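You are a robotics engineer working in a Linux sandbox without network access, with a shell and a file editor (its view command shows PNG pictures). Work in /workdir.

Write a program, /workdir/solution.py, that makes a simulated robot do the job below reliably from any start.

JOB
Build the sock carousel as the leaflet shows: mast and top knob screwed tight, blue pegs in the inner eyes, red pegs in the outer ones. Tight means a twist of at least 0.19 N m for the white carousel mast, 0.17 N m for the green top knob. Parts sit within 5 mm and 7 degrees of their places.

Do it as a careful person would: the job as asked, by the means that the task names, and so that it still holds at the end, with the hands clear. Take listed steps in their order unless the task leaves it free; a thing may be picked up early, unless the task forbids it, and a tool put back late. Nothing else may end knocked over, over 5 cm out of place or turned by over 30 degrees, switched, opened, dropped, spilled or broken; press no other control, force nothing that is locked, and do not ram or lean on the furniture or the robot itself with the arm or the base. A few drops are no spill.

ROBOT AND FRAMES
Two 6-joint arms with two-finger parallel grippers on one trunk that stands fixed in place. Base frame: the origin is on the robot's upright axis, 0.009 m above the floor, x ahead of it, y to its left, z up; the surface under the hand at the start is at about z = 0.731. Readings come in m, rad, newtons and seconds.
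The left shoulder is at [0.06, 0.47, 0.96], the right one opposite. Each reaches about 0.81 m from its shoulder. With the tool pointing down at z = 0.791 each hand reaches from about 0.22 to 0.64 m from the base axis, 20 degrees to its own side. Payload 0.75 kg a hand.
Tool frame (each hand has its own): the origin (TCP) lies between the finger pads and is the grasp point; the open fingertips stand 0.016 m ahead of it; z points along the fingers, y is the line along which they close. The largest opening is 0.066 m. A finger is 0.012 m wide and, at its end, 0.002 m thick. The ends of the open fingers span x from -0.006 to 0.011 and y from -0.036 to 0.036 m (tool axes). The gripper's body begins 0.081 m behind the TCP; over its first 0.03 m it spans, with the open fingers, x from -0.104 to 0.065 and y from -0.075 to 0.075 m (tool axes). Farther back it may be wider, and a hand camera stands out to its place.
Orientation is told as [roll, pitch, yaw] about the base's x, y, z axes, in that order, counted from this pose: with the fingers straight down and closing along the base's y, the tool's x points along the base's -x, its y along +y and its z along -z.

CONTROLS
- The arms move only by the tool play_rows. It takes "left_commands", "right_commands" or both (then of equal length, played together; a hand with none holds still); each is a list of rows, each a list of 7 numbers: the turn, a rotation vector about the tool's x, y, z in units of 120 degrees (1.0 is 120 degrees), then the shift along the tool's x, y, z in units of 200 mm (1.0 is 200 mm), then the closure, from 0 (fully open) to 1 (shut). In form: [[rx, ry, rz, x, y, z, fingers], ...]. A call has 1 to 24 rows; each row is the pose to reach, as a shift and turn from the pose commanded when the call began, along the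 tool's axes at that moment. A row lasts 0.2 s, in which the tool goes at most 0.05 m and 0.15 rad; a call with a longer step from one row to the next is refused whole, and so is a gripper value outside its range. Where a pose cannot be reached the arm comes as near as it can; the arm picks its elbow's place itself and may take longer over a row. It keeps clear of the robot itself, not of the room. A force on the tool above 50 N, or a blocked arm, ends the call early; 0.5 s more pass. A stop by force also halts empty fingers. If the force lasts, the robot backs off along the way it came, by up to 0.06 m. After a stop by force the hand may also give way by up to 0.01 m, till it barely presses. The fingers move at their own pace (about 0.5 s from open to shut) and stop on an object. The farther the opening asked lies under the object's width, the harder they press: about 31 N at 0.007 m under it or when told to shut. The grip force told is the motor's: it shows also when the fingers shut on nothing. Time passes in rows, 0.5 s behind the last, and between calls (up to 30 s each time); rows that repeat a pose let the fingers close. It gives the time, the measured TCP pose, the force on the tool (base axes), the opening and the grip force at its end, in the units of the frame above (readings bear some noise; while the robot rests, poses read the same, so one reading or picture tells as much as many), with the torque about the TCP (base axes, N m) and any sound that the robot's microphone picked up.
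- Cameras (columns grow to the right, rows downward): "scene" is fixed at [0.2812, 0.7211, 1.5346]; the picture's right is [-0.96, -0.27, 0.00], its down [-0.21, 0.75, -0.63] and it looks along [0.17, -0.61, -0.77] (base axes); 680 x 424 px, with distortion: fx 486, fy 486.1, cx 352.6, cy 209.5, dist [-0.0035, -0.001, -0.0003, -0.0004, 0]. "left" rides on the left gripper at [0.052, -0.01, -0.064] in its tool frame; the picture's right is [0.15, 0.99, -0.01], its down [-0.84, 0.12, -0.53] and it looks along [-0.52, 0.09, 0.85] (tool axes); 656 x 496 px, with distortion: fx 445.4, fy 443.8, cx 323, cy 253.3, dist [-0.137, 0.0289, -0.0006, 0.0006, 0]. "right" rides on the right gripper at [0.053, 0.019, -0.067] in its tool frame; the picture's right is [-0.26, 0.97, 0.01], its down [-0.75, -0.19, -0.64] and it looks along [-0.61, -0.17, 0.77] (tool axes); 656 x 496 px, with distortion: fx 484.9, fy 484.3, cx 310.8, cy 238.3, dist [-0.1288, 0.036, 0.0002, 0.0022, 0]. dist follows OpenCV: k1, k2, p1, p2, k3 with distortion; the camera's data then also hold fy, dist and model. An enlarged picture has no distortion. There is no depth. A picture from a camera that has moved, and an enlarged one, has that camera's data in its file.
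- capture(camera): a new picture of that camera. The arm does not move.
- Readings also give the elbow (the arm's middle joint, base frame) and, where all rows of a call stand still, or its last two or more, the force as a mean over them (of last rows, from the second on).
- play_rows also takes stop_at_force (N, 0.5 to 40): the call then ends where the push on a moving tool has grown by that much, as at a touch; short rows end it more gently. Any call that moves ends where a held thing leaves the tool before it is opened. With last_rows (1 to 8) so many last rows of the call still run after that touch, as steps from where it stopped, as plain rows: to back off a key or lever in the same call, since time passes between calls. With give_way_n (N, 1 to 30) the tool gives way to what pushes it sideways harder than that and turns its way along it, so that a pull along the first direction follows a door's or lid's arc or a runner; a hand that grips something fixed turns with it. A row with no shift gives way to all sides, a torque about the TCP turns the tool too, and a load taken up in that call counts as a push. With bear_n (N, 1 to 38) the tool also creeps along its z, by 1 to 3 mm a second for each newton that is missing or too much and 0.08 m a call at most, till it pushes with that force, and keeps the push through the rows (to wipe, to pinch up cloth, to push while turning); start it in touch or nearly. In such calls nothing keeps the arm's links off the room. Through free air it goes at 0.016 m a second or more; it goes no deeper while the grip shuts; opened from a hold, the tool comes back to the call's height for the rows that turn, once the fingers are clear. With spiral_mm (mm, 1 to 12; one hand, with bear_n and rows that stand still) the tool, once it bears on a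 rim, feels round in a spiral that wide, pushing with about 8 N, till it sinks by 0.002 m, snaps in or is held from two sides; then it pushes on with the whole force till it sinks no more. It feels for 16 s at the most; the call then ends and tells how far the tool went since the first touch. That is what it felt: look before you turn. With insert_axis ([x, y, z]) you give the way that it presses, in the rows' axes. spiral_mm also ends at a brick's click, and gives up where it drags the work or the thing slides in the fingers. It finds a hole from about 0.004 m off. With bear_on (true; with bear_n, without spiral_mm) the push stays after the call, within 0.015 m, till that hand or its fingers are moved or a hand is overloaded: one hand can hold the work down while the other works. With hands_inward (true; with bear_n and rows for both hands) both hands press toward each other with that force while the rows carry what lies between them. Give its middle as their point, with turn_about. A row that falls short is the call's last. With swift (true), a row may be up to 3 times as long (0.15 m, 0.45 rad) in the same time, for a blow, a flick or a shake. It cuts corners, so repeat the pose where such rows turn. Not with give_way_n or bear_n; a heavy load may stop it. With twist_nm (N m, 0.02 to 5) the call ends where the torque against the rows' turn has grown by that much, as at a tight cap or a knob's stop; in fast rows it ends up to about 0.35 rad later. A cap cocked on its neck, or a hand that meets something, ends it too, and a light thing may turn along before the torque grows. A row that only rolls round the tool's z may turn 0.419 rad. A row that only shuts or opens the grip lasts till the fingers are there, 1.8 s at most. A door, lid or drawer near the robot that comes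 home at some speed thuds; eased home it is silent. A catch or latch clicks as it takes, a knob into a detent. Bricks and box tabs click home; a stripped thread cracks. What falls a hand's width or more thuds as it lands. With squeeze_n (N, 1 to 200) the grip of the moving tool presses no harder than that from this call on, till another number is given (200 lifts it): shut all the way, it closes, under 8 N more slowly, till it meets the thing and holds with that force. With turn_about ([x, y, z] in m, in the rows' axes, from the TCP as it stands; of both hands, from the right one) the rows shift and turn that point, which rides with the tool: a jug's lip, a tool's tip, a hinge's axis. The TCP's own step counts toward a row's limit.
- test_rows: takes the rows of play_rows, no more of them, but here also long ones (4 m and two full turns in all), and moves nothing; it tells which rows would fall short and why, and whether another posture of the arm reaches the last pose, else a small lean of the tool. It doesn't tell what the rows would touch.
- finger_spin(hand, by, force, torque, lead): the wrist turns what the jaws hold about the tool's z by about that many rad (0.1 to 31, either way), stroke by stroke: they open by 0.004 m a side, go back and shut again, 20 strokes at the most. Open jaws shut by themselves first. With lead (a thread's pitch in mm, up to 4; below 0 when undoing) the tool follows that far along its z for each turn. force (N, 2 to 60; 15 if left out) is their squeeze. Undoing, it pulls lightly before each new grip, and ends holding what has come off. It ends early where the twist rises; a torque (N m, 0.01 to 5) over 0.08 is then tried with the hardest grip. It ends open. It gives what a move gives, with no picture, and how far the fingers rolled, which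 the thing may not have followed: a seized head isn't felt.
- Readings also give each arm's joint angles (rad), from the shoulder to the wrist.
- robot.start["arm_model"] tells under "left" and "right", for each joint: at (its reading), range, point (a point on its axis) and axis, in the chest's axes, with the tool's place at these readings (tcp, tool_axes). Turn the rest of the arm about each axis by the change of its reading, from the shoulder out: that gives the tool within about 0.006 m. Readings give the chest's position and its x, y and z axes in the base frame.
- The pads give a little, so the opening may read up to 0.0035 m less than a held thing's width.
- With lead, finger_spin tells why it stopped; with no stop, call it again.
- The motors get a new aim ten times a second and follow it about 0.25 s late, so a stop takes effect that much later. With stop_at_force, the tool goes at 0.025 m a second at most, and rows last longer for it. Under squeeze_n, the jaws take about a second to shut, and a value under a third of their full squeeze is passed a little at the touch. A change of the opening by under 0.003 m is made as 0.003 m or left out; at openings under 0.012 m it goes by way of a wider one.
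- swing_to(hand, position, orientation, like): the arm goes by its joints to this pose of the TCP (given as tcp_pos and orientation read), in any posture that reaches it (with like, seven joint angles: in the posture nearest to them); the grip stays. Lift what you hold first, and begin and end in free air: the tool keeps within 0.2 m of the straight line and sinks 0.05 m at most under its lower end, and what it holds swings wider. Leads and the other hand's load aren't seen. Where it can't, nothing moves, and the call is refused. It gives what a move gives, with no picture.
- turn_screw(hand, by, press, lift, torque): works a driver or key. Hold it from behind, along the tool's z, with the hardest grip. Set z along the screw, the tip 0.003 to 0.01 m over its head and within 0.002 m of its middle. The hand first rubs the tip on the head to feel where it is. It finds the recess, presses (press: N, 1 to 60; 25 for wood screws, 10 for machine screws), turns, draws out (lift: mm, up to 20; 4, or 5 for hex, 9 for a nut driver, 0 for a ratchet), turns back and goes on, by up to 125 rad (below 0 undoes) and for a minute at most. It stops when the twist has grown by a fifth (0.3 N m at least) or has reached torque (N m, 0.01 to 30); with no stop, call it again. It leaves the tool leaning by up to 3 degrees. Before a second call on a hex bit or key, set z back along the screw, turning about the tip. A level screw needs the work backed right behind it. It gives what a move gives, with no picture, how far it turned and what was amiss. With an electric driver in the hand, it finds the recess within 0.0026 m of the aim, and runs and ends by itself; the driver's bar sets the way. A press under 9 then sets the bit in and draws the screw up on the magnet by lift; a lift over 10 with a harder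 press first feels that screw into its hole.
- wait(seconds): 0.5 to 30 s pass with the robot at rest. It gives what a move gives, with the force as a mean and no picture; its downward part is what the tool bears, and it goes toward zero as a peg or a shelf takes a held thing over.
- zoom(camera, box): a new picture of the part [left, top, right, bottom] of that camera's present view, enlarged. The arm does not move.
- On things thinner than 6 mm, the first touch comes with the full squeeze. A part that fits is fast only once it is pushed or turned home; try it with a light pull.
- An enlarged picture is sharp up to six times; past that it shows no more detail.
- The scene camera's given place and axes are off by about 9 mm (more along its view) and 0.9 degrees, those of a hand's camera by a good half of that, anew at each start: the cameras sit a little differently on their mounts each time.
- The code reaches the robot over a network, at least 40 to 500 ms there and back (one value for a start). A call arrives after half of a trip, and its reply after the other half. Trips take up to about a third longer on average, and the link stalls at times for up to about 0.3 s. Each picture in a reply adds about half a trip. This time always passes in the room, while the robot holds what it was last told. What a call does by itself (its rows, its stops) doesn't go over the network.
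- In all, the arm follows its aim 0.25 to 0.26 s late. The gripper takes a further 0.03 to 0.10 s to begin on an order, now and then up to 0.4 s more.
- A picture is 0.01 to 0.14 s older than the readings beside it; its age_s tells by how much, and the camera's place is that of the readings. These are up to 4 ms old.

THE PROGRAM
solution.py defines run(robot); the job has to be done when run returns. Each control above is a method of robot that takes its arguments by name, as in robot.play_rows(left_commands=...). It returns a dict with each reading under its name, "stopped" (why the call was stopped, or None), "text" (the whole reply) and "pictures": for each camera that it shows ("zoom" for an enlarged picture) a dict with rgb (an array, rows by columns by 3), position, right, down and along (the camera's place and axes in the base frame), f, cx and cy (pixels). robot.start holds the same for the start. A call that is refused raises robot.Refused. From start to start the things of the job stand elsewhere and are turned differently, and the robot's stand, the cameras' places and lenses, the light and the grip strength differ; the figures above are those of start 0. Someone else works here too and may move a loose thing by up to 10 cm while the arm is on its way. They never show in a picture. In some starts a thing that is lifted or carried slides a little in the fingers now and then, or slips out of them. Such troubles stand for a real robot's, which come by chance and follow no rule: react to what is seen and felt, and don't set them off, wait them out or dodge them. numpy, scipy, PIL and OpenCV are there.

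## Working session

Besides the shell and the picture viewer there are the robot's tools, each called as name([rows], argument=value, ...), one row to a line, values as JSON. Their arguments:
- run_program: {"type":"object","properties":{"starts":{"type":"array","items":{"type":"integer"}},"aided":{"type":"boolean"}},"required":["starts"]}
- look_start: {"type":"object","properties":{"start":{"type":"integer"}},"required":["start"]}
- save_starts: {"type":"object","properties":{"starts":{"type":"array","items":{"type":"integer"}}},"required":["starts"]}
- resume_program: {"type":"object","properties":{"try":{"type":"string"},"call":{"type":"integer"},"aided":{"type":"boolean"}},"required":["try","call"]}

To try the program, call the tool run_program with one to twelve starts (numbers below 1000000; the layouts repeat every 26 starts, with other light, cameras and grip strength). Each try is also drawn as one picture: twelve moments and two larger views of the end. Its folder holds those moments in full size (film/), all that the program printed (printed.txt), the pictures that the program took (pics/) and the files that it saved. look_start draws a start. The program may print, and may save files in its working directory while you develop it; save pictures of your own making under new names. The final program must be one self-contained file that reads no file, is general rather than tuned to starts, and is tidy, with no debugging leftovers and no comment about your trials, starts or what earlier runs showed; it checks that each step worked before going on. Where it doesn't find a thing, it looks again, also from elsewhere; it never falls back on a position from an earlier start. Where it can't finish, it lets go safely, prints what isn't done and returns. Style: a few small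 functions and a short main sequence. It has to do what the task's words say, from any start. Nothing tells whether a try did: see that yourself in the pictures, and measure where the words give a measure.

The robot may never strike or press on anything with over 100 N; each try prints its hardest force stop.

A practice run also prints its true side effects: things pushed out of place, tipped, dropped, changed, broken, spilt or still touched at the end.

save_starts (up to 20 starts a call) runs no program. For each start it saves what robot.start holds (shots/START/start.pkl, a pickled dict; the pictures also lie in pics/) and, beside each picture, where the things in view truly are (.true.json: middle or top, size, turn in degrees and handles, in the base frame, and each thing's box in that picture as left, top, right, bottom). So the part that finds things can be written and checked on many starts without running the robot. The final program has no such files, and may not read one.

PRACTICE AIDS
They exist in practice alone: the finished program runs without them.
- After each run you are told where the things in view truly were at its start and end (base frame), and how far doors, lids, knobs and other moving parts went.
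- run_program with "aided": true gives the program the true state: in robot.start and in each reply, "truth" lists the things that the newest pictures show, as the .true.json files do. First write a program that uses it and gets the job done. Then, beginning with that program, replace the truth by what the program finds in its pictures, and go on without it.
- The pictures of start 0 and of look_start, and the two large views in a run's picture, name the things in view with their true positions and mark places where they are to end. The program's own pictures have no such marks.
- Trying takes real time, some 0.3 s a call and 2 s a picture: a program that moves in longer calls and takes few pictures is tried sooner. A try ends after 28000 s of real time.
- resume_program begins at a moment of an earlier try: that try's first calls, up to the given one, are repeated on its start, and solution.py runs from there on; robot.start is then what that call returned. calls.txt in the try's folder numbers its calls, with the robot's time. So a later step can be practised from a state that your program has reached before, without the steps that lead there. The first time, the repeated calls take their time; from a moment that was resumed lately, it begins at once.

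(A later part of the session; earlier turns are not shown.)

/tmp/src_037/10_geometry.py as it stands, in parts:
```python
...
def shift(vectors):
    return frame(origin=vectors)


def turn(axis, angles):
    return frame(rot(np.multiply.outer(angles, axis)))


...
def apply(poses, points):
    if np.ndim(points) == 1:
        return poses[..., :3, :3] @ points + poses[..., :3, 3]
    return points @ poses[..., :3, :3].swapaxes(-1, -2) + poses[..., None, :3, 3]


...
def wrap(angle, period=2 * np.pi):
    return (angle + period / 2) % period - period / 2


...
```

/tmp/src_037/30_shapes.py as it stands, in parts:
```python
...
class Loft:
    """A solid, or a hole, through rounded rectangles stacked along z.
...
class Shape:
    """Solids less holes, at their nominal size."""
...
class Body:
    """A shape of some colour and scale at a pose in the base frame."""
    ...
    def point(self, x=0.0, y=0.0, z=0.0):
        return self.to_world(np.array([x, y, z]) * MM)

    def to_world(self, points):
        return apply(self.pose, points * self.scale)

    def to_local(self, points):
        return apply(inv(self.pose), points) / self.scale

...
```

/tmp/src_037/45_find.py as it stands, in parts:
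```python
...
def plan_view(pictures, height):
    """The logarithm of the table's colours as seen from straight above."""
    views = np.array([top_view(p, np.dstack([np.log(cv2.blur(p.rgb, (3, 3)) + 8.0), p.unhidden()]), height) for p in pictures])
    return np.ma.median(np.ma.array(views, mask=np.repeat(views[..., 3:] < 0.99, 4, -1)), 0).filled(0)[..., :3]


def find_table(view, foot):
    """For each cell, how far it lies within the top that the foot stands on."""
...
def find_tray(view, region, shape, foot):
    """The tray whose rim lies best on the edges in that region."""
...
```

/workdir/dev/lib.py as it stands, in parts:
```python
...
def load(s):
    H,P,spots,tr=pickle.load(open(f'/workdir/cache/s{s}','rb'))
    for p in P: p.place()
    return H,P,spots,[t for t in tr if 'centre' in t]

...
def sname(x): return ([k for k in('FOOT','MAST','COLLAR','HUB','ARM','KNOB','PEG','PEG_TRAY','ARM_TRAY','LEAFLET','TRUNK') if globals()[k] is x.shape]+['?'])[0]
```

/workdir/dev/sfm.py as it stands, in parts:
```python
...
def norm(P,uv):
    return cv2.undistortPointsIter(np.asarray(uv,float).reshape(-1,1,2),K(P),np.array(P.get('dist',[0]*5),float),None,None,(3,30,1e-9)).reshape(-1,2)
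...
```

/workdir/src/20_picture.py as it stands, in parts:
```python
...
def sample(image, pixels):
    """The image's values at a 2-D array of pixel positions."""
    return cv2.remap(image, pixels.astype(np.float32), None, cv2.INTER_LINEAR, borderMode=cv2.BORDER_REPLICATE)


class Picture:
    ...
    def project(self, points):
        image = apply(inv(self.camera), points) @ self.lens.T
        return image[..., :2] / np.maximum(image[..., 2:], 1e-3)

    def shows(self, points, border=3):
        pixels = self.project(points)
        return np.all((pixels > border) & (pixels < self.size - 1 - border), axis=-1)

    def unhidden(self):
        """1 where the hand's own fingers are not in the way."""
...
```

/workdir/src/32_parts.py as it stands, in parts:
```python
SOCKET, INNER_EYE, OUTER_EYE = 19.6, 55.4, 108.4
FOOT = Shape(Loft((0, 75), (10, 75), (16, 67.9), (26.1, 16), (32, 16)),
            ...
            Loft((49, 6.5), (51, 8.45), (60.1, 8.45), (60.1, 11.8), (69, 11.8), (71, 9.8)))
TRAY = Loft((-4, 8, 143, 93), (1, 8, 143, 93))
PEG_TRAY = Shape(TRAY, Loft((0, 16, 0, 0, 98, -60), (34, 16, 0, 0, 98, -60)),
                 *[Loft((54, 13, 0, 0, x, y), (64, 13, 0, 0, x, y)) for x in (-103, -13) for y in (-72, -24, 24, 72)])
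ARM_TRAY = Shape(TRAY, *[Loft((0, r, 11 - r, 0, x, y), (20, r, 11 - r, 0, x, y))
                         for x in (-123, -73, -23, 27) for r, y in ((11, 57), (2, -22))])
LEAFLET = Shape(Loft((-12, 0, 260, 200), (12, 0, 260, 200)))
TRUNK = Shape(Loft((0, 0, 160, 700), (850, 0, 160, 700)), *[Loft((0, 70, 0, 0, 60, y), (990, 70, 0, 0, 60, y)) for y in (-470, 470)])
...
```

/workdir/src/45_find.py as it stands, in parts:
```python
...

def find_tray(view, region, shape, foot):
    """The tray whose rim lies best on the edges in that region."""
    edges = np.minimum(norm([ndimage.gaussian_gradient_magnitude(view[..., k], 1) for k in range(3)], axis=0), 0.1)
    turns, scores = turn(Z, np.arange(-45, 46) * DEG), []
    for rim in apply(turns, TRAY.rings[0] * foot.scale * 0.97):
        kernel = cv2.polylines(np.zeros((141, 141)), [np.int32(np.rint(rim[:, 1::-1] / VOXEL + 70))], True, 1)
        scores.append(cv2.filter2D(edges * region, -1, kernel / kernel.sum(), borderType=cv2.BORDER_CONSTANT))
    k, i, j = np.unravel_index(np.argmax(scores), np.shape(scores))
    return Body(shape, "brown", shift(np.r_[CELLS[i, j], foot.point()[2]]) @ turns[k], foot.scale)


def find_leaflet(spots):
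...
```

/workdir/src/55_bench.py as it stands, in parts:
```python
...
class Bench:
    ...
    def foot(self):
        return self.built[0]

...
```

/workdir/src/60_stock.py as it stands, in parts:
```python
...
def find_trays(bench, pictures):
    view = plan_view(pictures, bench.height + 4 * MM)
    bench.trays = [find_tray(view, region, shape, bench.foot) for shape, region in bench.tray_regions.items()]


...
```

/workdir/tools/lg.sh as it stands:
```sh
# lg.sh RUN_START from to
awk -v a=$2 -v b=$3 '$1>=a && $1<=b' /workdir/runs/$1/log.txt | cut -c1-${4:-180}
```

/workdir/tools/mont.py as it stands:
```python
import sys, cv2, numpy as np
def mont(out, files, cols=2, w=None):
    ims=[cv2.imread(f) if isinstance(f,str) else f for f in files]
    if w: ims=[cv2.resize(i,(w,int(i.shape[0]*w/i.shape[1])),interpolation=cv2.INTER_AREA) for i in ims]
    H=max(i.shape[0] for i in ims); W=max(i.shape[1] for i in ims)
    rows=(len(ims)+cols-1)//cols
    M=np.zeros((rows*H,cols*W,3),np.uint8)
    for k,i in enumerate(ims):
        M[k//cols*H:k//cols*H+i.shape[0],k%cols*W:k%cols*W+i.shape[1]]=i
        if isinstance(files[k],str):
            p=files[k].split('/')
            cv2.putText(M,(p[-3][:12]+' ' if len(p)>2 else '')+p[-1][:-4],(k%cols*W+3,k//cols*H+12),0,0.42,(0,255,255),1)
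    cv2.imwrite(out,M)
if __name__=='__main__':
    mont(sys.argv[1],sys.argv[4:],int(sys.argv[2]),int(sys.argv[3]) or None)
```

View /workdir/view/a.png

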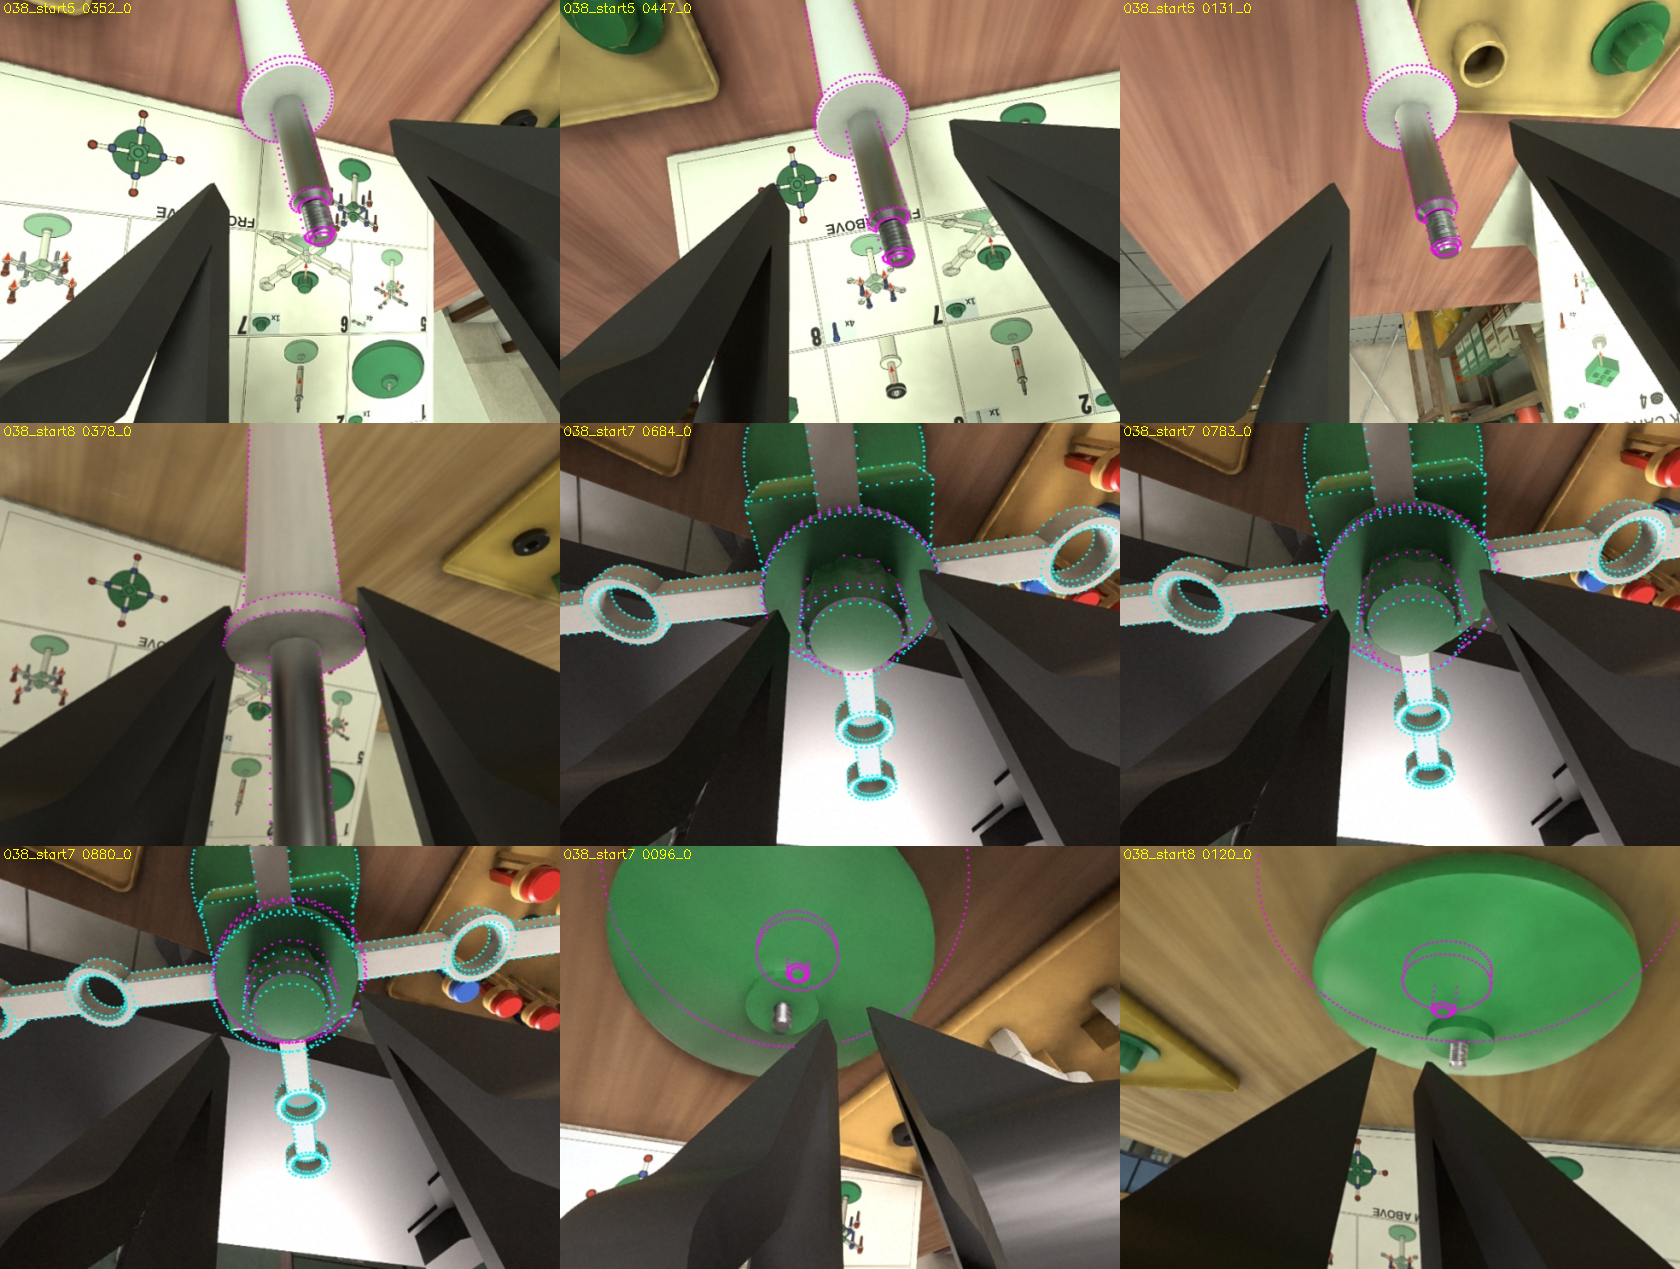

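```bash
cd /workdir && python tools/mont.py view/a.png 3 560 runs/038_start10/fits/0523_0.jpg runs/038_start10/fits/0610_0.jpg runs/038_start10/fits/1113_0.jpg runs/038_start4/fits/0718_0.jpg runs/038_start1/fits/0670_0.jpg runs/038_start1/fits/0670_1.jpg runs/038_start1/fits/1445_0.jpg runs/038_start8/fits/1342_0.jpg; sh tools/lg.sh 038_start10 505 523; sh tools/lg.sh 038_start10 601 610;  sh tools/lg.sh 038_start10 1105 1113; sh tools/lg.sh 038_start4 710 718;  sh tools/lg.sh 038_start1 655 670;  sh tools/lg.sh 038_start1 1438 1445; sh tools/lg.sh 038_start8 1329 1342
```

```text
 507  896.9   fit ARM 0.93 (0.1 0.0 0.9) <-1.0 -0.1 -0.0> err(2.5 -2.5 -0.3)
 509  898.8   fit ARM 0.96 (0.1 0.0 -0.2) <-0.0 0.3 -0.0> err(2.7 -2.4 -0.5)
 514  903.6  approach -> F[-2.   1.2  2.5] T[-0.09 -0.2   0.  ] gap 23.5
 515  904.6  shut_on -> w 11.0 F[-6.5  2.6  2.4] T[-0.19 -0.35  0.06] gap 11.6
 517  907.0  fit ARM 0.88 (-0.8 -0.4 -0.2) <0.6 0.0 -0.6> err(3.8 -1.4 -1.1)
 517  907.0  hand_over 
 520  920.1   approach ARM right cost 8.5 at (379.6 -47.2 1124.6) tilt 29 q[ 1.01  0.32  1.   -0.22  1.37  1.22]
 523  925.5    fit ARM 0.00 (0.0 -0.0 0.0) <0.0 -0.0 -0.0> err(3.6 -0.6 3.3)
 523  925.5    FAILED in approach a part is not where it was
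 523  925.5 free_hands 
 523  925.5 take_stock 
 601 1054.7 take_stock -> foot (307.6 47.9 740.2) scale 1.049 KNOB(489.9 364.3 749.7)/1/0.81 PEG(308.8 -270.5 802.7)/1/0.87 PEG(398.2 -210.6 801.8)/0/0.87 PEG(298.9 -169.9 802.5)/1
 601 1054.7 advance CKPT white arms real 1558
 601 1054.7  hand_over 
 607 1102.1   approach ARM right cost 9.2 at (429.0 -115.1 1163.6) tilt 75 q[ 0.56 -0.05  1.79  1.34  0.57 -1.1 ]
 610 1107.3    fit ARM 0.34 (2.6 -0.7 -2.2) <-0.7 2.7 -5.6> err(4.0 2.3 -0.1)
 610 1107.3    FAILED in approach a part is not where it was
 610 1107.3 free_hands 
 610 1107.3  put_down 
1107 1978.8    fit FOOTx11 0.59 (-0.6 0.1 -0.1) <-0.0 0.0 -0.6> err(2.0 -1.7 2.6)
1107 1978.8    fit ARM 0.98 (-0.1 0.2 -0.2) <0.1 0.2 -0.1> err(1.8 -2.1 -1.8)
1107 1978.8    fit PEG 0.88 (-0.2 0.2 0.3) <1.1 1.8 -11.7> err(2.0 -3.0 -0.3)
1107 1978.8    fit PEG 0.89 (-0.2 0.2 -4.6) <1.4 1.7 -10.4> err(2.0 -2.9 -0.3)
1107 1978.8    fit PEG 0.84 (-0.2 0.1 -9.6) <0.3 1.8 -18.8> err(2.1 -3.3 -0.3)
1107 1978.8    fit PEG 0.17 (0.4 -0.1 -1.3) <-0.4 2.7 -10.5> err(2.3 -3.8 13.0)
1107 1978.8    fit PEG 0.17 (0.1 -0.4 0.1) <2.4 -0.0 24.5> err(2.6 -3.7 19.4)
1107 1978.8   is_in_seat -> True rel(0.0 0.3 1.1) tilt 2.2
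1107 1978.8 advance CKPT blue pegs real 2846
1107 1978.8  approach PEG right cost 0.7 at (301.9 -169.0 828.0) tilt 32 q[ 0.77  0.64  1.52  0.25  1.48 -2.72]
1111 1991.9   fit PEG 0.40 (-0.3 -0.3 -0.4) <-1.8 1.6 9.1> err(-0.2 -3.4 -0.8)
1113 1994.1   fit PEG 0.29 (0.6 0.5 0.1) <2.5 -0.3 6.3> err(0.5 -2.1 -0.7)
1113 1994.1   FAILED in approach a part is not where it was
1113 1994.1 TILTS ghub 0 warm 2 bpeg 3 warm 2 warm 2 warm 2 bpeg 4 wmast 0 gknob 0
1113 1994.1 END real 2859 cpu 343 rss 400
 714 1305.8    fit FOOTx11 0.82 (-0.1 -0.1 0.4) <0.0 0.0 -1.8> err(3.6 -2.6 4.0)
 714 1305.8    fit ARM 0.99 (-0.0 0.1 0.1) <-0.0 -0.0 -0.1> err(3.6 -3.2 0.9)
 714 1305.8    fit PEG 0.93 (-0.2 0.3 2.5) <2.4 -1.0 1.4> err(3.3 -3.3 1.7)
 714 1305.8    fit PEG 0.93 (-0.2 0.3 -2.4) <2.4 -1.0 1.4> err(3.3 -3.4 1.7)
 714 1305.8    fit PEG 0.93 (-0.3 0.2 -7.2) <2.4 -1.0 1.2> err(3.2 -3.5 1.9)
 714 1305.8    fit PEG 0.33 (0.5 0.3 -2.8) <-1.9 3.6 4.0> err(2.7 -4.7 11.4)
 714 1305.8    fit PEG 0.18 (0.5 0.3 -2.5) <-1.2 2.4 1.8> err(3.1 -4.4 16.7)
 714 1305.8   is_in_seat -> True rel(-0.1 0.2 1.7) tilt 2.5
 714 1305.8 advance CKPT blue pegs real 2148
 714 1305.8  approach PEG right cost 0.8 at (403.7 -245.0 822.2) tilt 30 q[ 0.47  0.71  1.4   0.23  1.51 -2.75]
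 718 1316.5   fit PEG 0.36 (0.3 0.4 0.2) <-0.0 1.2 -4.7> err(3.1 -2.6 0.3)
 718 1316.5   FAILED in approach a part is not where it was
 718 1316.5 free_hands 
 718 1316.5 take_stock 
 657 1143.6   line_up left cost 0.1 at (317.4 -38.3 979.5) tilt 19 q[-1.1   0.54  1.08 -0.01  1.19 -0.01] nudge(0.0 0.0 0.0)
 658 1143.6    fit ARM 0.85 (-0.2 0.2 0.9) <1.3 -0.0 -0.4> err(1.4 0.4 -1.2)
 658 1143.6    watch_load 
 668 1164.9     fit ARM 0.90 (0.3 -0.3 0.2) <0.8 -0.1 -0.3> err(1.8 0.2 -0.8)
 668 1164.9     fit ARM/2p 0.66 (-0.5 1.6 -0.7) <-1.8 1.7 -0.2> err(1.1 1.4 -1.8)
 668 1164.9    fit FOOTx7/2p 0.62 (-0.8 -0.6 1.3) <0.0 0.0 0.5> err(1.3 -1.6 2.0)
 668 1164.9    fit HUB/2p 0.60 (0.2 -0.3 0.3) <0.0 0.3 -0.3> err(1.5 -1.9 -0.7)
 670 1175.1    fit ARM 0.00 (0.4 -0.2 0.2) <1.2 -1.9 -0.0> err(1.9 -0.9 -0.6)
 670 1175.1    FAILED in line_up a part is not where it was
 670 1175.1 free_hands 
 670 1175.1 take_stock 
1438 2487.8    fit FOOTx16 0.79 (0.6 -0.1 0.3) <0.0 0.0 0.2> err(1.4 -0.6 2.5)
1438 2487.8    fit ARM 0.94 (-0.1 0.2 0.1) <0.1 0.1 0.1> err(1.0 -0.2 -0.5)
1438 2487.8    fit PEG 0.92 (0.2 -0.0 -0.9) <0.2 0.4 3.1> err(0.2 0.4 0.5)
1438 2487.8    fit PEG 0.95 (0.2 -0.0 -5.8) <0.1 0.4 5.6> err(0.2 0.4 0.6)
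1438 2487.8    fit PEG 0.96 (0.2 0.0 -10.8) <0.2 0.5 6.8> err(0.2 0.4 0.6)
1438 2487.8    fit PEG 0.25 (0.5 -0.5 -0.8) <3.0 2.6 -3.0> err(-0.3 0.9 15.6)
1438 2487.8    fit PEG 0.24 (0.4 0.4 -3.7) <-1.4 1.9 24.5> err(0.0 0.2 17.7)
1438 2487.8   is_in_seat -> True rel(0.0 0.1 0.4) tilt 0.3
1438 2487.8 advance CKPT red pegs real 4005
1438 2487.8  spin_carousel 
1438 2487.8   approach ARM right cost 0.2 at (371.3 -36.8 974.6) tilt 13 q[ 0.99  0.49  1.18 -0.11  1.27  0.5 ]
1443 2502.5    fit FOOTx16 0.74 (0.1 2.0 -0.7) <-0.0 0.0 -0.0> err(1.5 1.4 1.7)
1443 2502.5    fit ARM 0.95 (-0.8 -0.6 0.1) <-0.0 0.1 0.0> err(0.8 2.1 -1.3)
1445 2506.3    fit FOOTx16 0.77 (0.2 0.3 0.3) <-0.0 0.0 0.1> err(1.7 1.8 2.1)
1445 2506.3    fit ARM 0.00 (0.1 -0.1 -0.1) <-0.1 0.1 -0.1> err(1.9 3.0 -1.1)
1445 2506.3    FAILED in approach the carousel is not where it was
1445 2506.3 free_hands 
1329 2277.9    fit FOOTx15 0.76 (-0.0 -0.0 -0.2) <0.0 0.0 0.4> err(0.6 5.0 3.3)
1329 2277.9    fit ARM 0.93 (-0.0 0.1 0.0) <-0.1 -0.1 0.1> err(-1.1 4.1 -0.1)
1329 2277.9    fit PEG 0.85 (0.0 -0.2 2.4) <-3.3 -0.1 28.5> err(-2.5 4.8 1.1)
1329 2277.9    fit PEG 0.89 (0.0 -0.2 -2.5) <-3.6 -0.9 18.9> err(-2.3 4.7 1.2)
1329 2277.9    fit PEG 0.83 (-0.1 -0.1 -7.2) <-3.6 -0.8 20.4> err(-2.4 4.9 1.5)
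1329 2277.9    fit PEG 0.25 (0.1 0.0 -3.2) <-0.4 1.0 6.1> err(-3.1 5.7 10.4)
1329 2277.9    fit PEG 0.21 (0.6 -0.3 -4.4) <1.6 2.9 2.2> err(-3.2 5.9 14.2)
1329 2277.9   is_in_seat -> True rel(0.2 0.2 1.4) tilt 3.5
1329 2277.9 advance CKPT red pegs real 3385
1329 2277.9  spin_carousel 
1329 2277.9   approach ARM left cost 0.2 at (376.3 17.0 950.4) tilt 13 q[-0.96  0.55  1.15  0.01  1.2  -0.03]
1332 2285.4    fit FOOTx15 0.69 (0.0 0.3 0.8) <-0.0 -0.0 -0.1> err(0.6 5.2 4.1)
1332 2285.4    fit ARM 0.97 (-0.2 0.4 -0.2) <0.1 0.0 0.3> err(0.1 5.6 0.5)
1334 2290.0    fit FOOTx15 0.65 (0.2 -0.3 -0.4) <-0.0 -0.0 0.0> err(0.9 5.0 3.7)
1334 2290.0    fit ARM 0.93 (0.1 0.3 -0.4) <0.1 0.0 0.4> err(0.6 5.3 -0.1)
1336 2295.0   approach -> F[0.4 0.6 4.8] T[0.25 0.25 0.  ] gap 23.2
1342 2303.5   fit FOOTx15 0.59 (-0.1 0.7 0.5) <-0.0 -0.0 -3.0> err(0.8 5.7 4.2)
1342 2303.5   fit ARM 0.00 (0.0 0.0 0.0) <-0.0 0.0 -0.0> err(0.3 6.1 0.8)
1342 2303.5   FAILED in spin_carousel the carousel is not where it was
1342 2303.5 TILTS ghub 0 warm 2 bpeg 3 rpeg 5 warm 2 bpeg 2 rpeg 6 warm 2 bpeg 2 warm 2 bpeg 1 wmast 0 gknob 0
1342 2303.5 END real 3430 cpu 383 rss 401[ WARN:0@0.014] global loadsave.cpp:275 findDecoder imread_('runs/038_start1/fits/0670_1.jpg'): can't open/read file: check file path/integrity
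Traceback (most recent call last):
  File "/workdir/tools/mont.py", line 15, in <module>
    mont(sys.argv[1],sys.argv[4:],int(sys.argv[2]),int(sys.argv[3]) or None)
    ~~~~^^^^^^^^^^^^^^^^^^^^^^^^^^^^^^^^^^^^^^^^^^^^^^^^^^^^^^^^^^^^^^^^^^^^
  File "/workdir/tools/mont.py", line 4, in mont
    if w: ims=[cv2.resize(i,(w,int(i.shape[0]*w/i.shape[1])),interpolation=cv2.INTER_AREA) for i in ims]
                                   ^^^^^^^
AttributeError: 'NoneType' object has no attribute 'shape'
```

View /workdir/view/a.png

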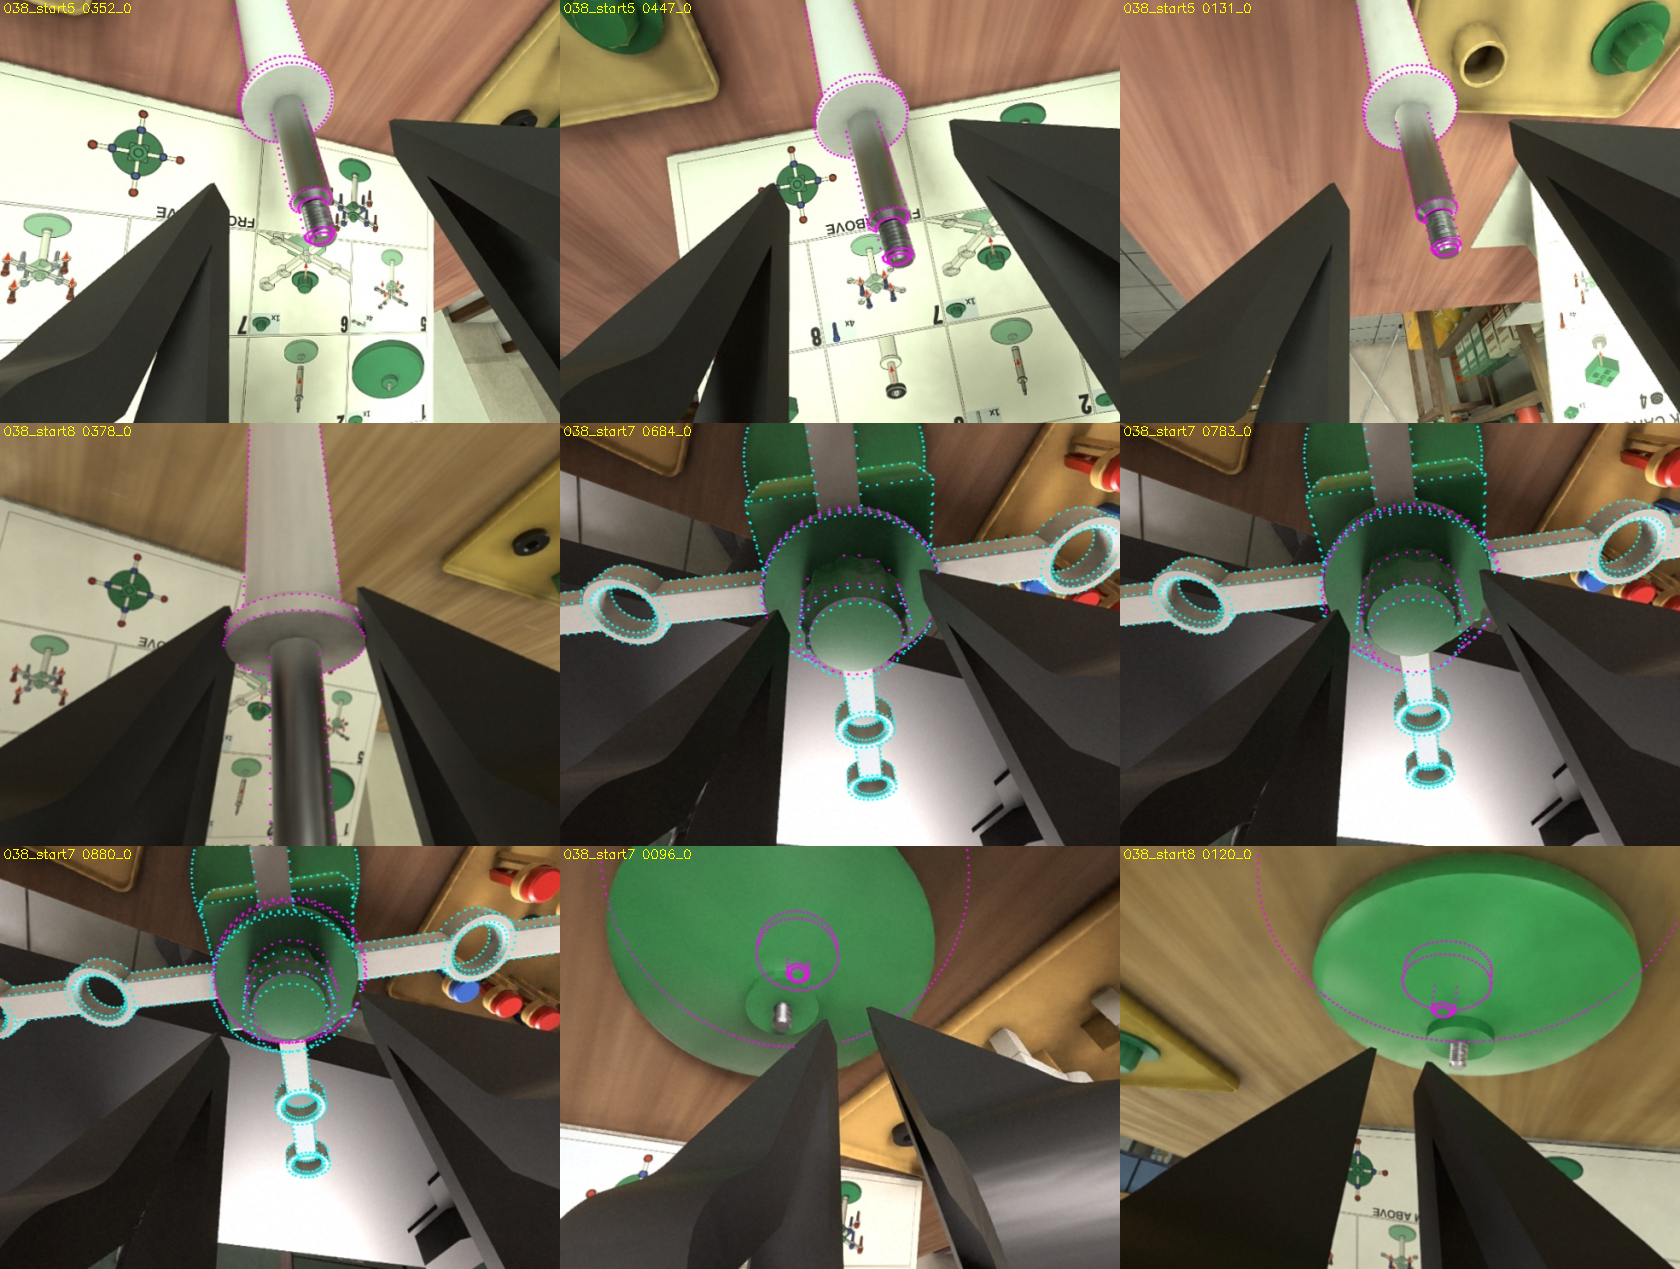

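```bash
cd /workdir && python tools/mont.py view/b.png 4 440 runs/038_start10/fits/0523_0.jpg runs/038_start10/fits/0610_0.jpg runs/038_start10/fits/1113_0.jpg runs/038_start4/fits/0718_0.jpg runs/038_start1/fits/0670_0.jpg runs/038_start1/fits/1445_0.jpg runs/038_start8/fits/1342_0.jpg
```

```text
(no output)
```

View /workdir/view/b.png

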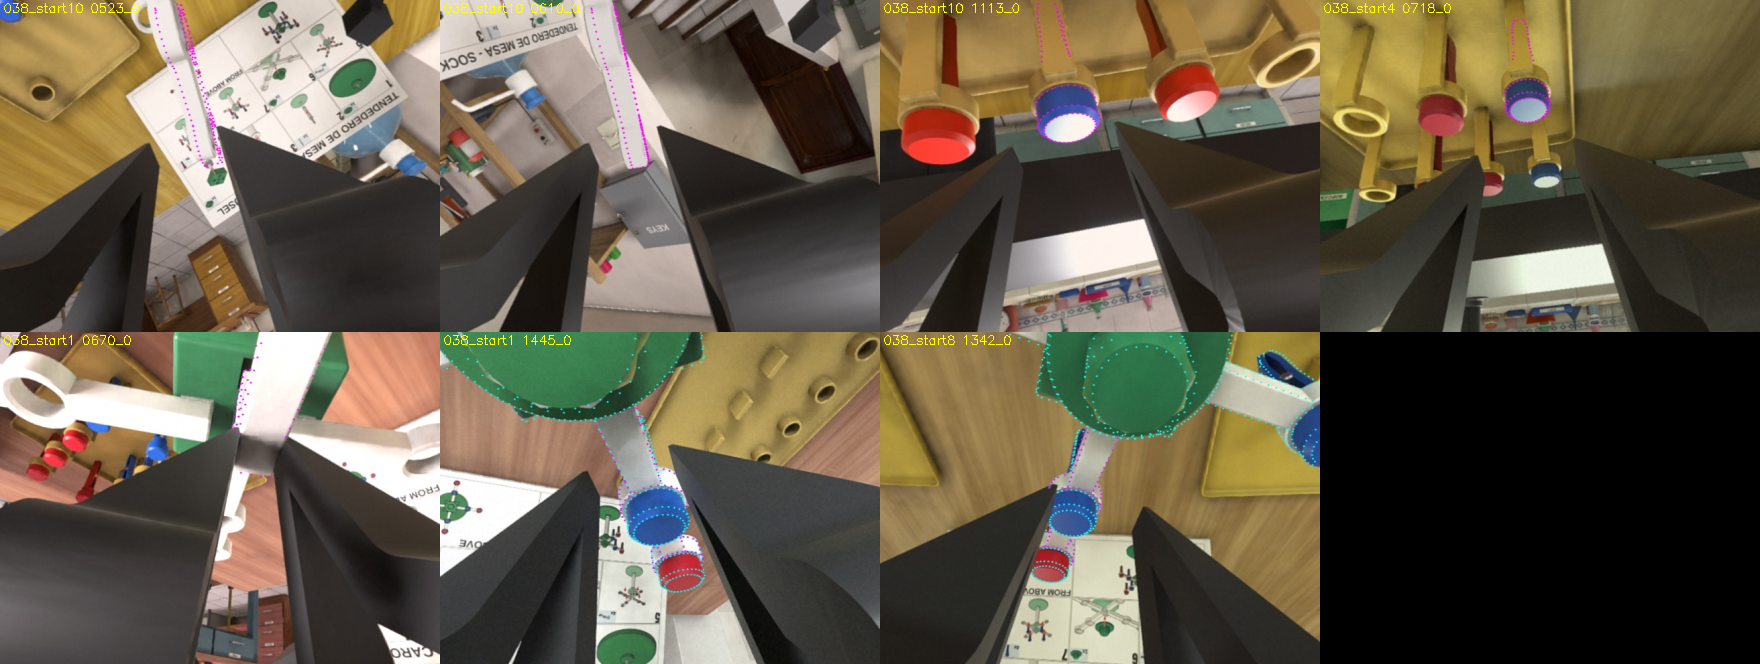

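```bash
cd /workdir; cat dev/findtest.py; cat > /tmp/t1.py <<'E'
import sys; sys.path[:0]=['/workdir/dev','/workdir/tools']
import lib; from lib import *
for f in sorted(glob.glob('/workdir/runs/03[78]_start*')):
    c=sorted(glob.glob(f+'/ck/*'),key=lambda x:float(x.split('/')[-1][:-4]))[0]
    b=pickle.load(open(c,'rb')); o=[]
    for x in b.loose:
        if x.shape in(COLLAR,HUB,KNOB,MAST):
            t=min(b.trays,key=lambda t:norm(t.point()-x.core)); o.append('%s@%s%s'%(sname(x),sname(t)[0],np.round(t.to_local(x.point())*1000).astype(int)))
    t=[t for t in b.trays if t.shape is PEG_TRAY][0]
    p=np.array([t.to_local(x.point()) for x in b.loose if x.shape is PEG and x.upright])*1000
    print(f[-11:],'%.3f'%b.foot.scale,*o,'pegs',p.mean(0).round(1),np.ptp(p,axis=0).round(1))
E
OMP_NUM_THREADS=1 python /tmp/t1.py
```

```text
import sys; sys.path[:0]=['/workdir/dev','/workdir/tools']
from lib import *
for s in map(int,sys.argv[1:]):
    H,P,spots,tr=load(s); t0=time.time()
    lf=find_leaflet(spots)
    for h in H: white_balance(h,P,lf[0])
    m=Body(FOOT,'green',np.eye(4)); foot=m.at(next(guesses(m,P,np.arange(.72,.81,VOXEL),CELLS[...,0]>0,lf))[0]); fit([foot],P,reach=12*MM,slack=(0,0,0,.02,.02,.02,.1)); f=fit([foot],P,slack=(0,0,0,.02,.02,.02,.1)).share
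    ft=[t for t in tr if 'foot' in t['name']][0]; off=foot.point(0,0,23)-ft['centre']; z=foot.point()[2]
    v=plan_view(P,z+.004); T=find_table(v,foot); trays=[find_tray(v,(T>.009)&(sg*(CELLS[...,1]-foot.point()[1])>.08),S,foot) for sg,S in((1,ARM_TRAY),(-1,PEG_TRAY))]
    o='%d foot %.2f scale %.3f %.0fs'%(s,f,foot.scale/true_scale(tr),time.time()-t0)
    known=lf+trays+[foot]
    for name,n in (('green square hub',1),('green top knob',1),('black thrust collar',1),('white carousel mast',1),('white carousel arm',4),('blue swivel peg',4),('red swivel peg',4)):
        S,c,zz=KINDS[name]; t0=time.time(); o+=' |'+name[-4:]
        B=find(Body(S,c,np.eye(4),foot.scale),n,P,z+np.arange(0,.15,VOXEL),T>0,known); dt=time.time()-t0; known+=B
        for b in B:
            c0=b.point((S.low+S.high)[0]/2/MM,0,zz)-off
            d=min([norm(c0-t['centre']) for t in tr if t['name']==name] or [-.001])
            o+=' %d/%.0f/%d'%(fit([b],closest(P,b.core),known).share*100,d*1000,angle_between(b.axis,Z)/DEG)
        o+=' %.0fs'%dt
    print(o); pickle.dump((known,trays,T),open(f'cache/k{s}','wb'))
/037_start0 0.978 MAST@P[ 78 -88   2] COLLAR@A[ 91 -26   2] HUB@A[83 38  3] KNOB@P[96 21  1] pegs [-55.7  -6.3   7.1] [ 91.4 168.5   6.9]
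/037_start2 0.999 MAST@P[ 62 -81   2] COLLAR@A[ 87 -68   3] HUB@A[99 18  3] KNOB@P[84 45  2] pegs [-65.   -3.1   6.4] [ 93.6 146.    0.9]
/037_start3 1.033 MAST@P[  22 -128    8] COLLAR@A[108 -59   3] HUB@A[86 44  4] KNOB@P[87 62  2] pegs [-62.4  -1.6   5. ] [ 92.3 145.4   2. ]
/037_start4 0.942 MAST@P[ 233 -225    9] COLLAR@A[129 -75   2] HUB@A[111   4   3] KNOB@P[71 56  2] pegs [-58.9  -3.    5.9] [ 92.4 143.7   1.1]
/038_start1 1.078 MAST@P[ 95 -58   2] COLLAR@A[ 91 -81   1] HUB@A[95 29  1] KNOB@P[88 59  2] pegs [-65.8  -2.    5.6] [ 91.2 162.7   4.5]
038_start10 1.049 MAST@P[   5 -120   -1] COLLAR@A[112 -55   1] HUB@P[69 60  2] KNOB@A[88 28  1] pegs [-67.1   9.4   6.6] [ 92.4 144.6   0.9]
/038_start4 0.943 MAST@P[ 230 -225    9] COLLAR@A[120 -71   2] HUB@A[101   8   3] KNOB@P[69 55  2] pegs [-61.7  -3.8   5.9] [ 92.7 144.6   1.1]
/038_start5 1.049 MAST@P[  55 -134   -2] COLLAR@A[104 -44   1] HUB@A[103  27   1] KNOB@P[83 61  2] pegs [-59.7  -0.    5.9] [ 93.6 145.9   1.4]
/038_start6 0.955 MAST@P[ 106 -151   11] COLLAR@A[115 -43   3] HUB@A[96 43  4] KNOB@P[111  58   3] pegs [-60.2  -2.7   5.3] [134.9 165.    4.7]
/038_start7 1.080 MAST@P[ 171 -119   11] COLLAR@A[ 88 -36   2] HUB@A[85 34  2] KNOB@P[75 49  2] pegs [-69.8  -2.2   4.9] [115.2 144.3   4.7]
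/038_start8 0.925 MAST@P[ 93 -63   2] COLLAR@A[ 81 -41   2] HUB@A[83 68  3] KNOB@P[62 32  3] pegs [-66.4  -8.1   4.7] [118.  144.7   4.5]
/038_start9 0.927 MAST@P[ 129 -168   13] COLLAR@A[ 91 -82   1] HUB@A[81 55  2] KNOB@P[101  73   3] pegs [-61.3  -1.3   6.6] [ 92.8 142.4   5.3]
```

```bash
cd /workdir && cat > /tmp/t2.py <<'E'
import sys; sys.path[:0]=['/workdir/dev','/workdir/tools']
import lib; from lib import *
ims=[]
for s in map(int,sys.argv[1:]):
    H,P,spots,tr=load(s); known,trays,T=pickle.load(open(f'/workdir/cache/k{s}','rb')); row=[]
    for t in trays:
        g=np.stack(np.meshgrid(np.arange(-175,175,.8),np.arange(125,-125,-.8),[9.]),-1)[:,:,0]*MM
        W=t.to_world(g); V=[]
        for p in sorted(P,key=lambda p:norm(p.camera[:3,3]-t.point()))[:12]:
            u=p.project(W); v=sample(p.rgb,u).astype(np.float32); v[~(p.shows(W)&(sample(p.unhidden(),u)>.99))]=np.nan; V.append(v)
        im=np.nan_to_num(np.nanmedian(V,0)).astype(np.uint8)[...,::-1].copy()
        for q in TRAY.rings[0]/MM: cv2.circle(im,(int((q[0]+175)/.8),int((125-q[1])/.8)),1,(255,0,255),-1)
        cv2.polylines(im,[np.int32(np.c_[(TRAY.rings[0][:,0]/MM+175)/.8,(125-TRAY.rings[0][:,1]/MM)/.8])],True,(255,0,255),1)
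        cv2.putText(im,'%d %.3f'%(s,t.scale),(5,15),0,.5,(255,255,255)); row.append(im)
    ims.append(np.hstack(row))
cv2.imwrite('/workdir/view/a.png',np.vstack([np.hstack(ims[i:i+2]) for i in range(0,len(ims),2)]))
E
OMP_NUM_THREADS=1 python -W ignore /tmp/t2.py 9 1 4 7 8 6
```

```text
(no output)
```

View /workdir/view/a.png

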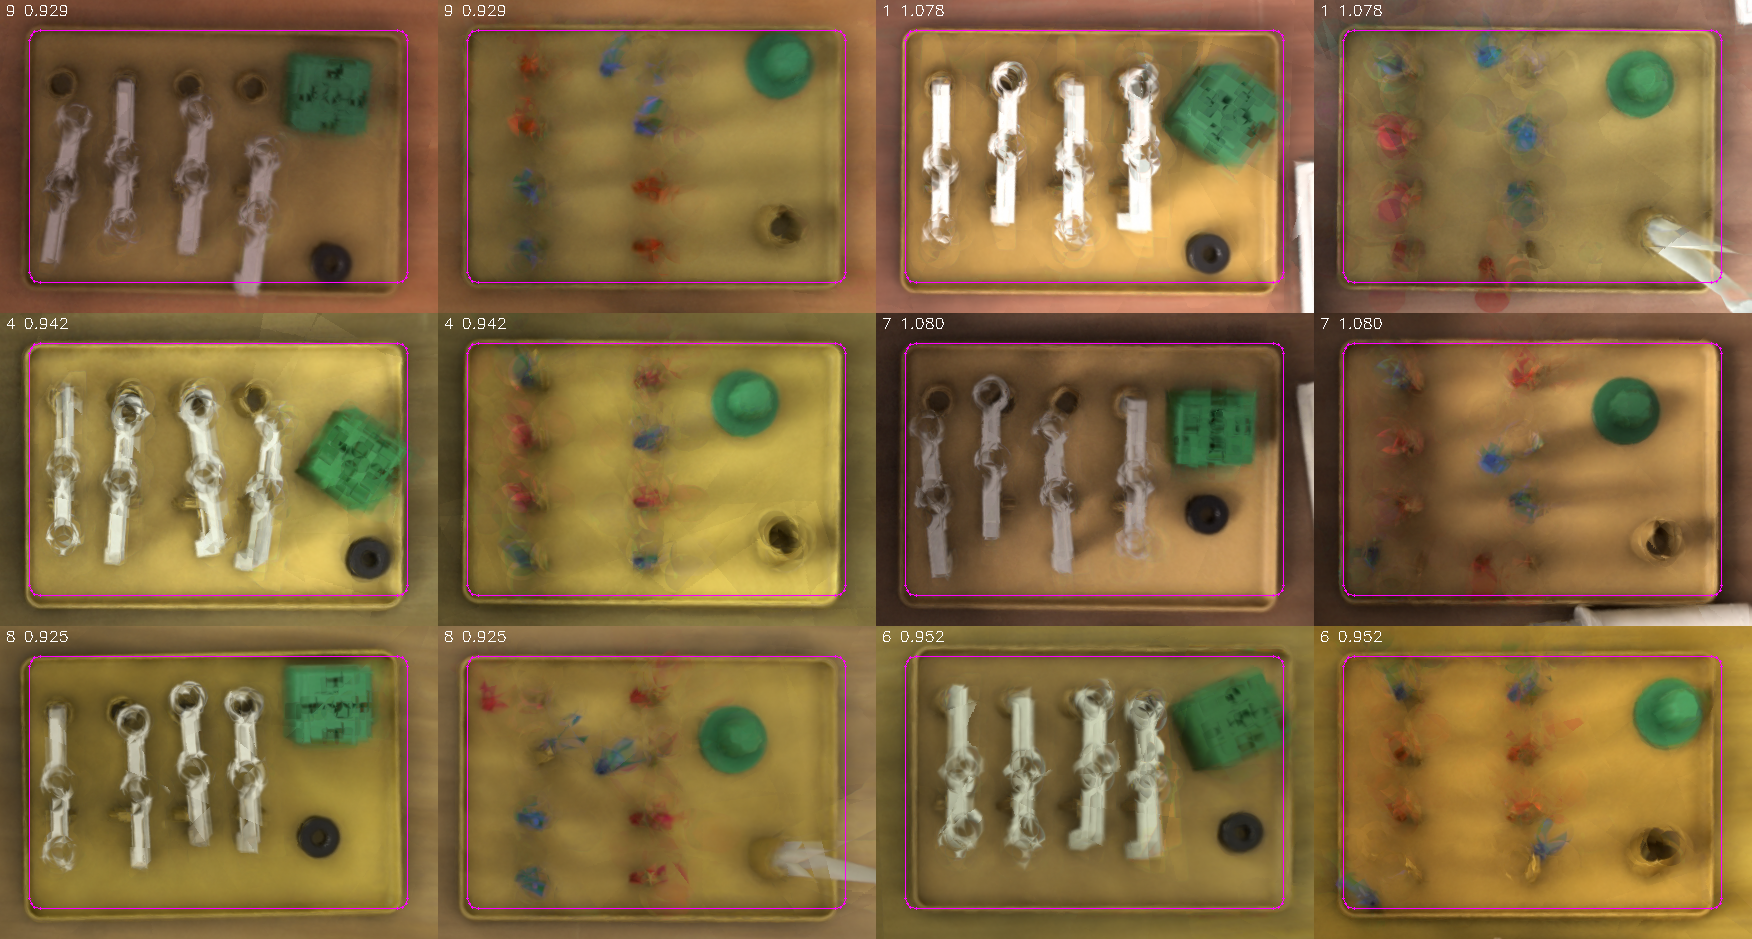

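```bash
cd /workdir && cp -r src /tmp/src_038 && cat > /tmp/e.py <<'E'
import sys; sys.path.insert(0,'/workdir/tools'); from ed import *
sub('32_','''TRAY = Loft((-4, 8, 143, 93), (1, 8, 143, 93))
PEG_TRAY = Shape(TRAY, Loft((0, 16, 0, 0, 98, -60), (34, 16, 0, 0, 98, -60)),
                 *[Loft((54, 13, 0, 0, x, y), (64, 13, 0, 0, x, y)) for x in (-103, -13) for y in (-72, -24, 24, 72)])
ARM_TRAY = Shape(TRAY, *[Loft((0, r, 11 - r, 0, x, y), (20, r, 11 - r, 0, x, y))
                         for x in (-123, -73, -23, 27) for r, y in ((11, 57), (2, -22))])
''','''PEG_TRAY = Shape(*tray(103), prism(0, 34, 16, 0, 0, 100, -60),
                 *[loft for x in (-103, -13) for y in (-72, -24, 24, 72)
                   for loft in (prism(54, 64, 13, 0, 0, x, y), prism(0, 54, 0, 2, 7, x + 11, y))])
ARM_TRAY = Shape(*tray(105), *[prism(0, 20, r, 11 - r, 0, x, y) for x in (-123, -73, -23, 27) for r, y in ((11, 57), (2, -22))])
''')
sub('32_','''SOCKET, INNER_EYE''','''def prism(bottom, top, *section, **kind):
    return Loft((bottom, *section), (top, *section), **kind)


def tray(width, length=150):
    """The floor and the four rims."""
    return [prism(-4, 1, 10, length - 10, width - 10), *[prism(0, 11, 0, length, 3, 0, y) for y in (-width, width)],
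            *[prism(0, 11, 0, 3, width, x) for x in (-length, length)]]


SOCKET, INNER_EYE''')
fn('find_tray','''def find_tray(view, region, shape, foot):
    """The tray whose rim lies best on the bright lines in that region."""
    lines = np.clip(-ndimage.gaussian_laplace(view.mean(2), 1), -0.06, 0.06)
    turns, scores = turn(Z, np.arange(-45, 46, 0.5) * DEG), []
    for rim in apply(turns, shape.lofts[0].rings[0] * foot.scale):
        corners = np.int32(16 * (rim[:, 1::-1] / VOXEL + 70))
        kernel = cv2.polylines(np.zeros((141, 141), np.uint8), [corners], True, 255, 1, cv2.LINE_AA, 4)
        scores.append(cv2.filter2D(lines * region, -1, kernel / kernel.sum(), borderType=cv2.BORDER_CONSTANT))
    k, i, j = np.unravel_index(np.argmax(scores), np.shape(scores))
    return Body(shape, "brown", shift(np.r_[CELLS[i, j], foot.point()[2]]) @ turns[k], foot.scale)
''')
sub('60_','''    view = plan_view(pictures, bench.height + 4 * MM)
    bench.trays''','''    view = plan_view(pictures, bench.height + 9 * MM)
    bench.trays''')
sub('dev/findtest.py',"T=find_table(v,foot); trays","T=find_table(v,foot); v=plan_view(P,z+.009); trays")
E
python /tmp/e.py; cat > /tmp/t3.py <<'E'
import sys; sys.path[:0]=['/workdir/dev','/workdir/tools']
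import lib; from lib import *
ims=[]
for s in map(int,sys.argv[1:]):
    H,P,spots,tr=load(s); known,trays,T=pickle.load(open(f'/workdir/cache/k{s}','rb')); row=[]; foot=known[3]
    v=plan_view(P,foot.point()[2]+.009); trays=[find_tray(v,(T>.009)&(sg*(CELLS[...,1]-foot.point()[1])>.08),S,foot) for sg,S in((1,ARM_TRAY),(-1,PEG_TRAY))]
    p=np.array([trays[1].to_local(x.point(z=60)) for x in known if x.shape is PEG and x.upright])*1000; p=p[p[:,2]>65]
    e=np.c_[wrap(p[:,0]+13,90),wrap(p[:,1]-24,48)]; print(s,'%.3f'%foot.scale,len(p),'cols',np.median(p[p[:,0]<-58,0]).round(1),np.median(p[p[:,0]>-58,0]).round(1),'y',np.median(e[:,1]).round(1),e.std(0),p[:,2].mean().round(1))
    for t in trays:
        k=1.3; g=np.stack(np.meshgrid(np.arange(-175,175,k),np.arange(125,-125,-k),[9.]),-1)[:,:,0]*MM
        W=t.to_world(g); V=[]
        for p in sorted(P,key=lambda p:norm(p.camera[:3,3]-t.point()))[:12]:
            u=p.project(W); v=sample(p.rgb,u).astype(np.float32); v[~(p.shows(W)&(sample(p.unhidden(),u)>.99))]=np.nan; V.append(v)
        im=np.nan_to_num(np.nanmedian(V,0)).astype(np.uint8)[...,::-1].copy(); R=t.shape.lofts[0].rings[0]/MM
        for a,b in zip(R,np.roll(R,1,0)):
            for q in np.linspace(a,b,1+int(norm(a-b)/14)): cv2.circle(im,(int((q[0]+175)/k+.5),int((125-q[1])/k+.5)),0 if norm(a-b)<14 else 1,(255,0,255),-1)
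        cv2.putText(im,'%d %.3f'%(s,t.scale),(5,15),0,.5,(255,255,255)); row.append(im)
    ims.append(np.hstack(row))
cv2.imwrite('/workdir/view/a.png',np.vstack([np.hstack(ims[i:i+3]) for i in range(0,len(ims),3)]))
E
OMP_NUM_THREADS=1 python -W ignore /tmp/t3.py 0 1 2 3 4 5 6 7 8 9 10 12
```

```text
0 0.979 6 cols -100.0 -9.8 y 2.1 [0.34 0.4 ] 67.3
1 1.078 6 cols -100.9 -10.7 y 2.0 [0.14 0.16] 66.6
2 0.999 8 cols -101.7 -11.4 y -1.6 [0.23 0.16] 66.1
3 1.030 4 cols -99.4 nan y 1.7 [0.26 0.41] 65.9
4 0.942 7 cols -97.9 -7.7 y 0.2 [0.2 0.2] 65.6
5 1.051 8 cols -98.1 -7.5 y -0.4 [0.4  0.23] 65.8
6 0.952 1 cols nan -23.0 y -0.6 [0. 0.] 65.1
7 1.080 5 cols -102.9 -12.4 y 0.6 [0.44 0.25] 67.2
8 0.925 5 cols -100.0 -9.9 y 1.1 [0.3  0.28] 66.0
9 0.929 7 cols -99.4 -9.0 y -13.8 [0.34 0.23] 66.2
10 1.050 7 cols -99.5 -9.6 y -0.2 [0.26 0.08] 67.2
12 0.999 8 cols -99.7 -9.7 y -12.7 [0.2  0.08] 66.8
```

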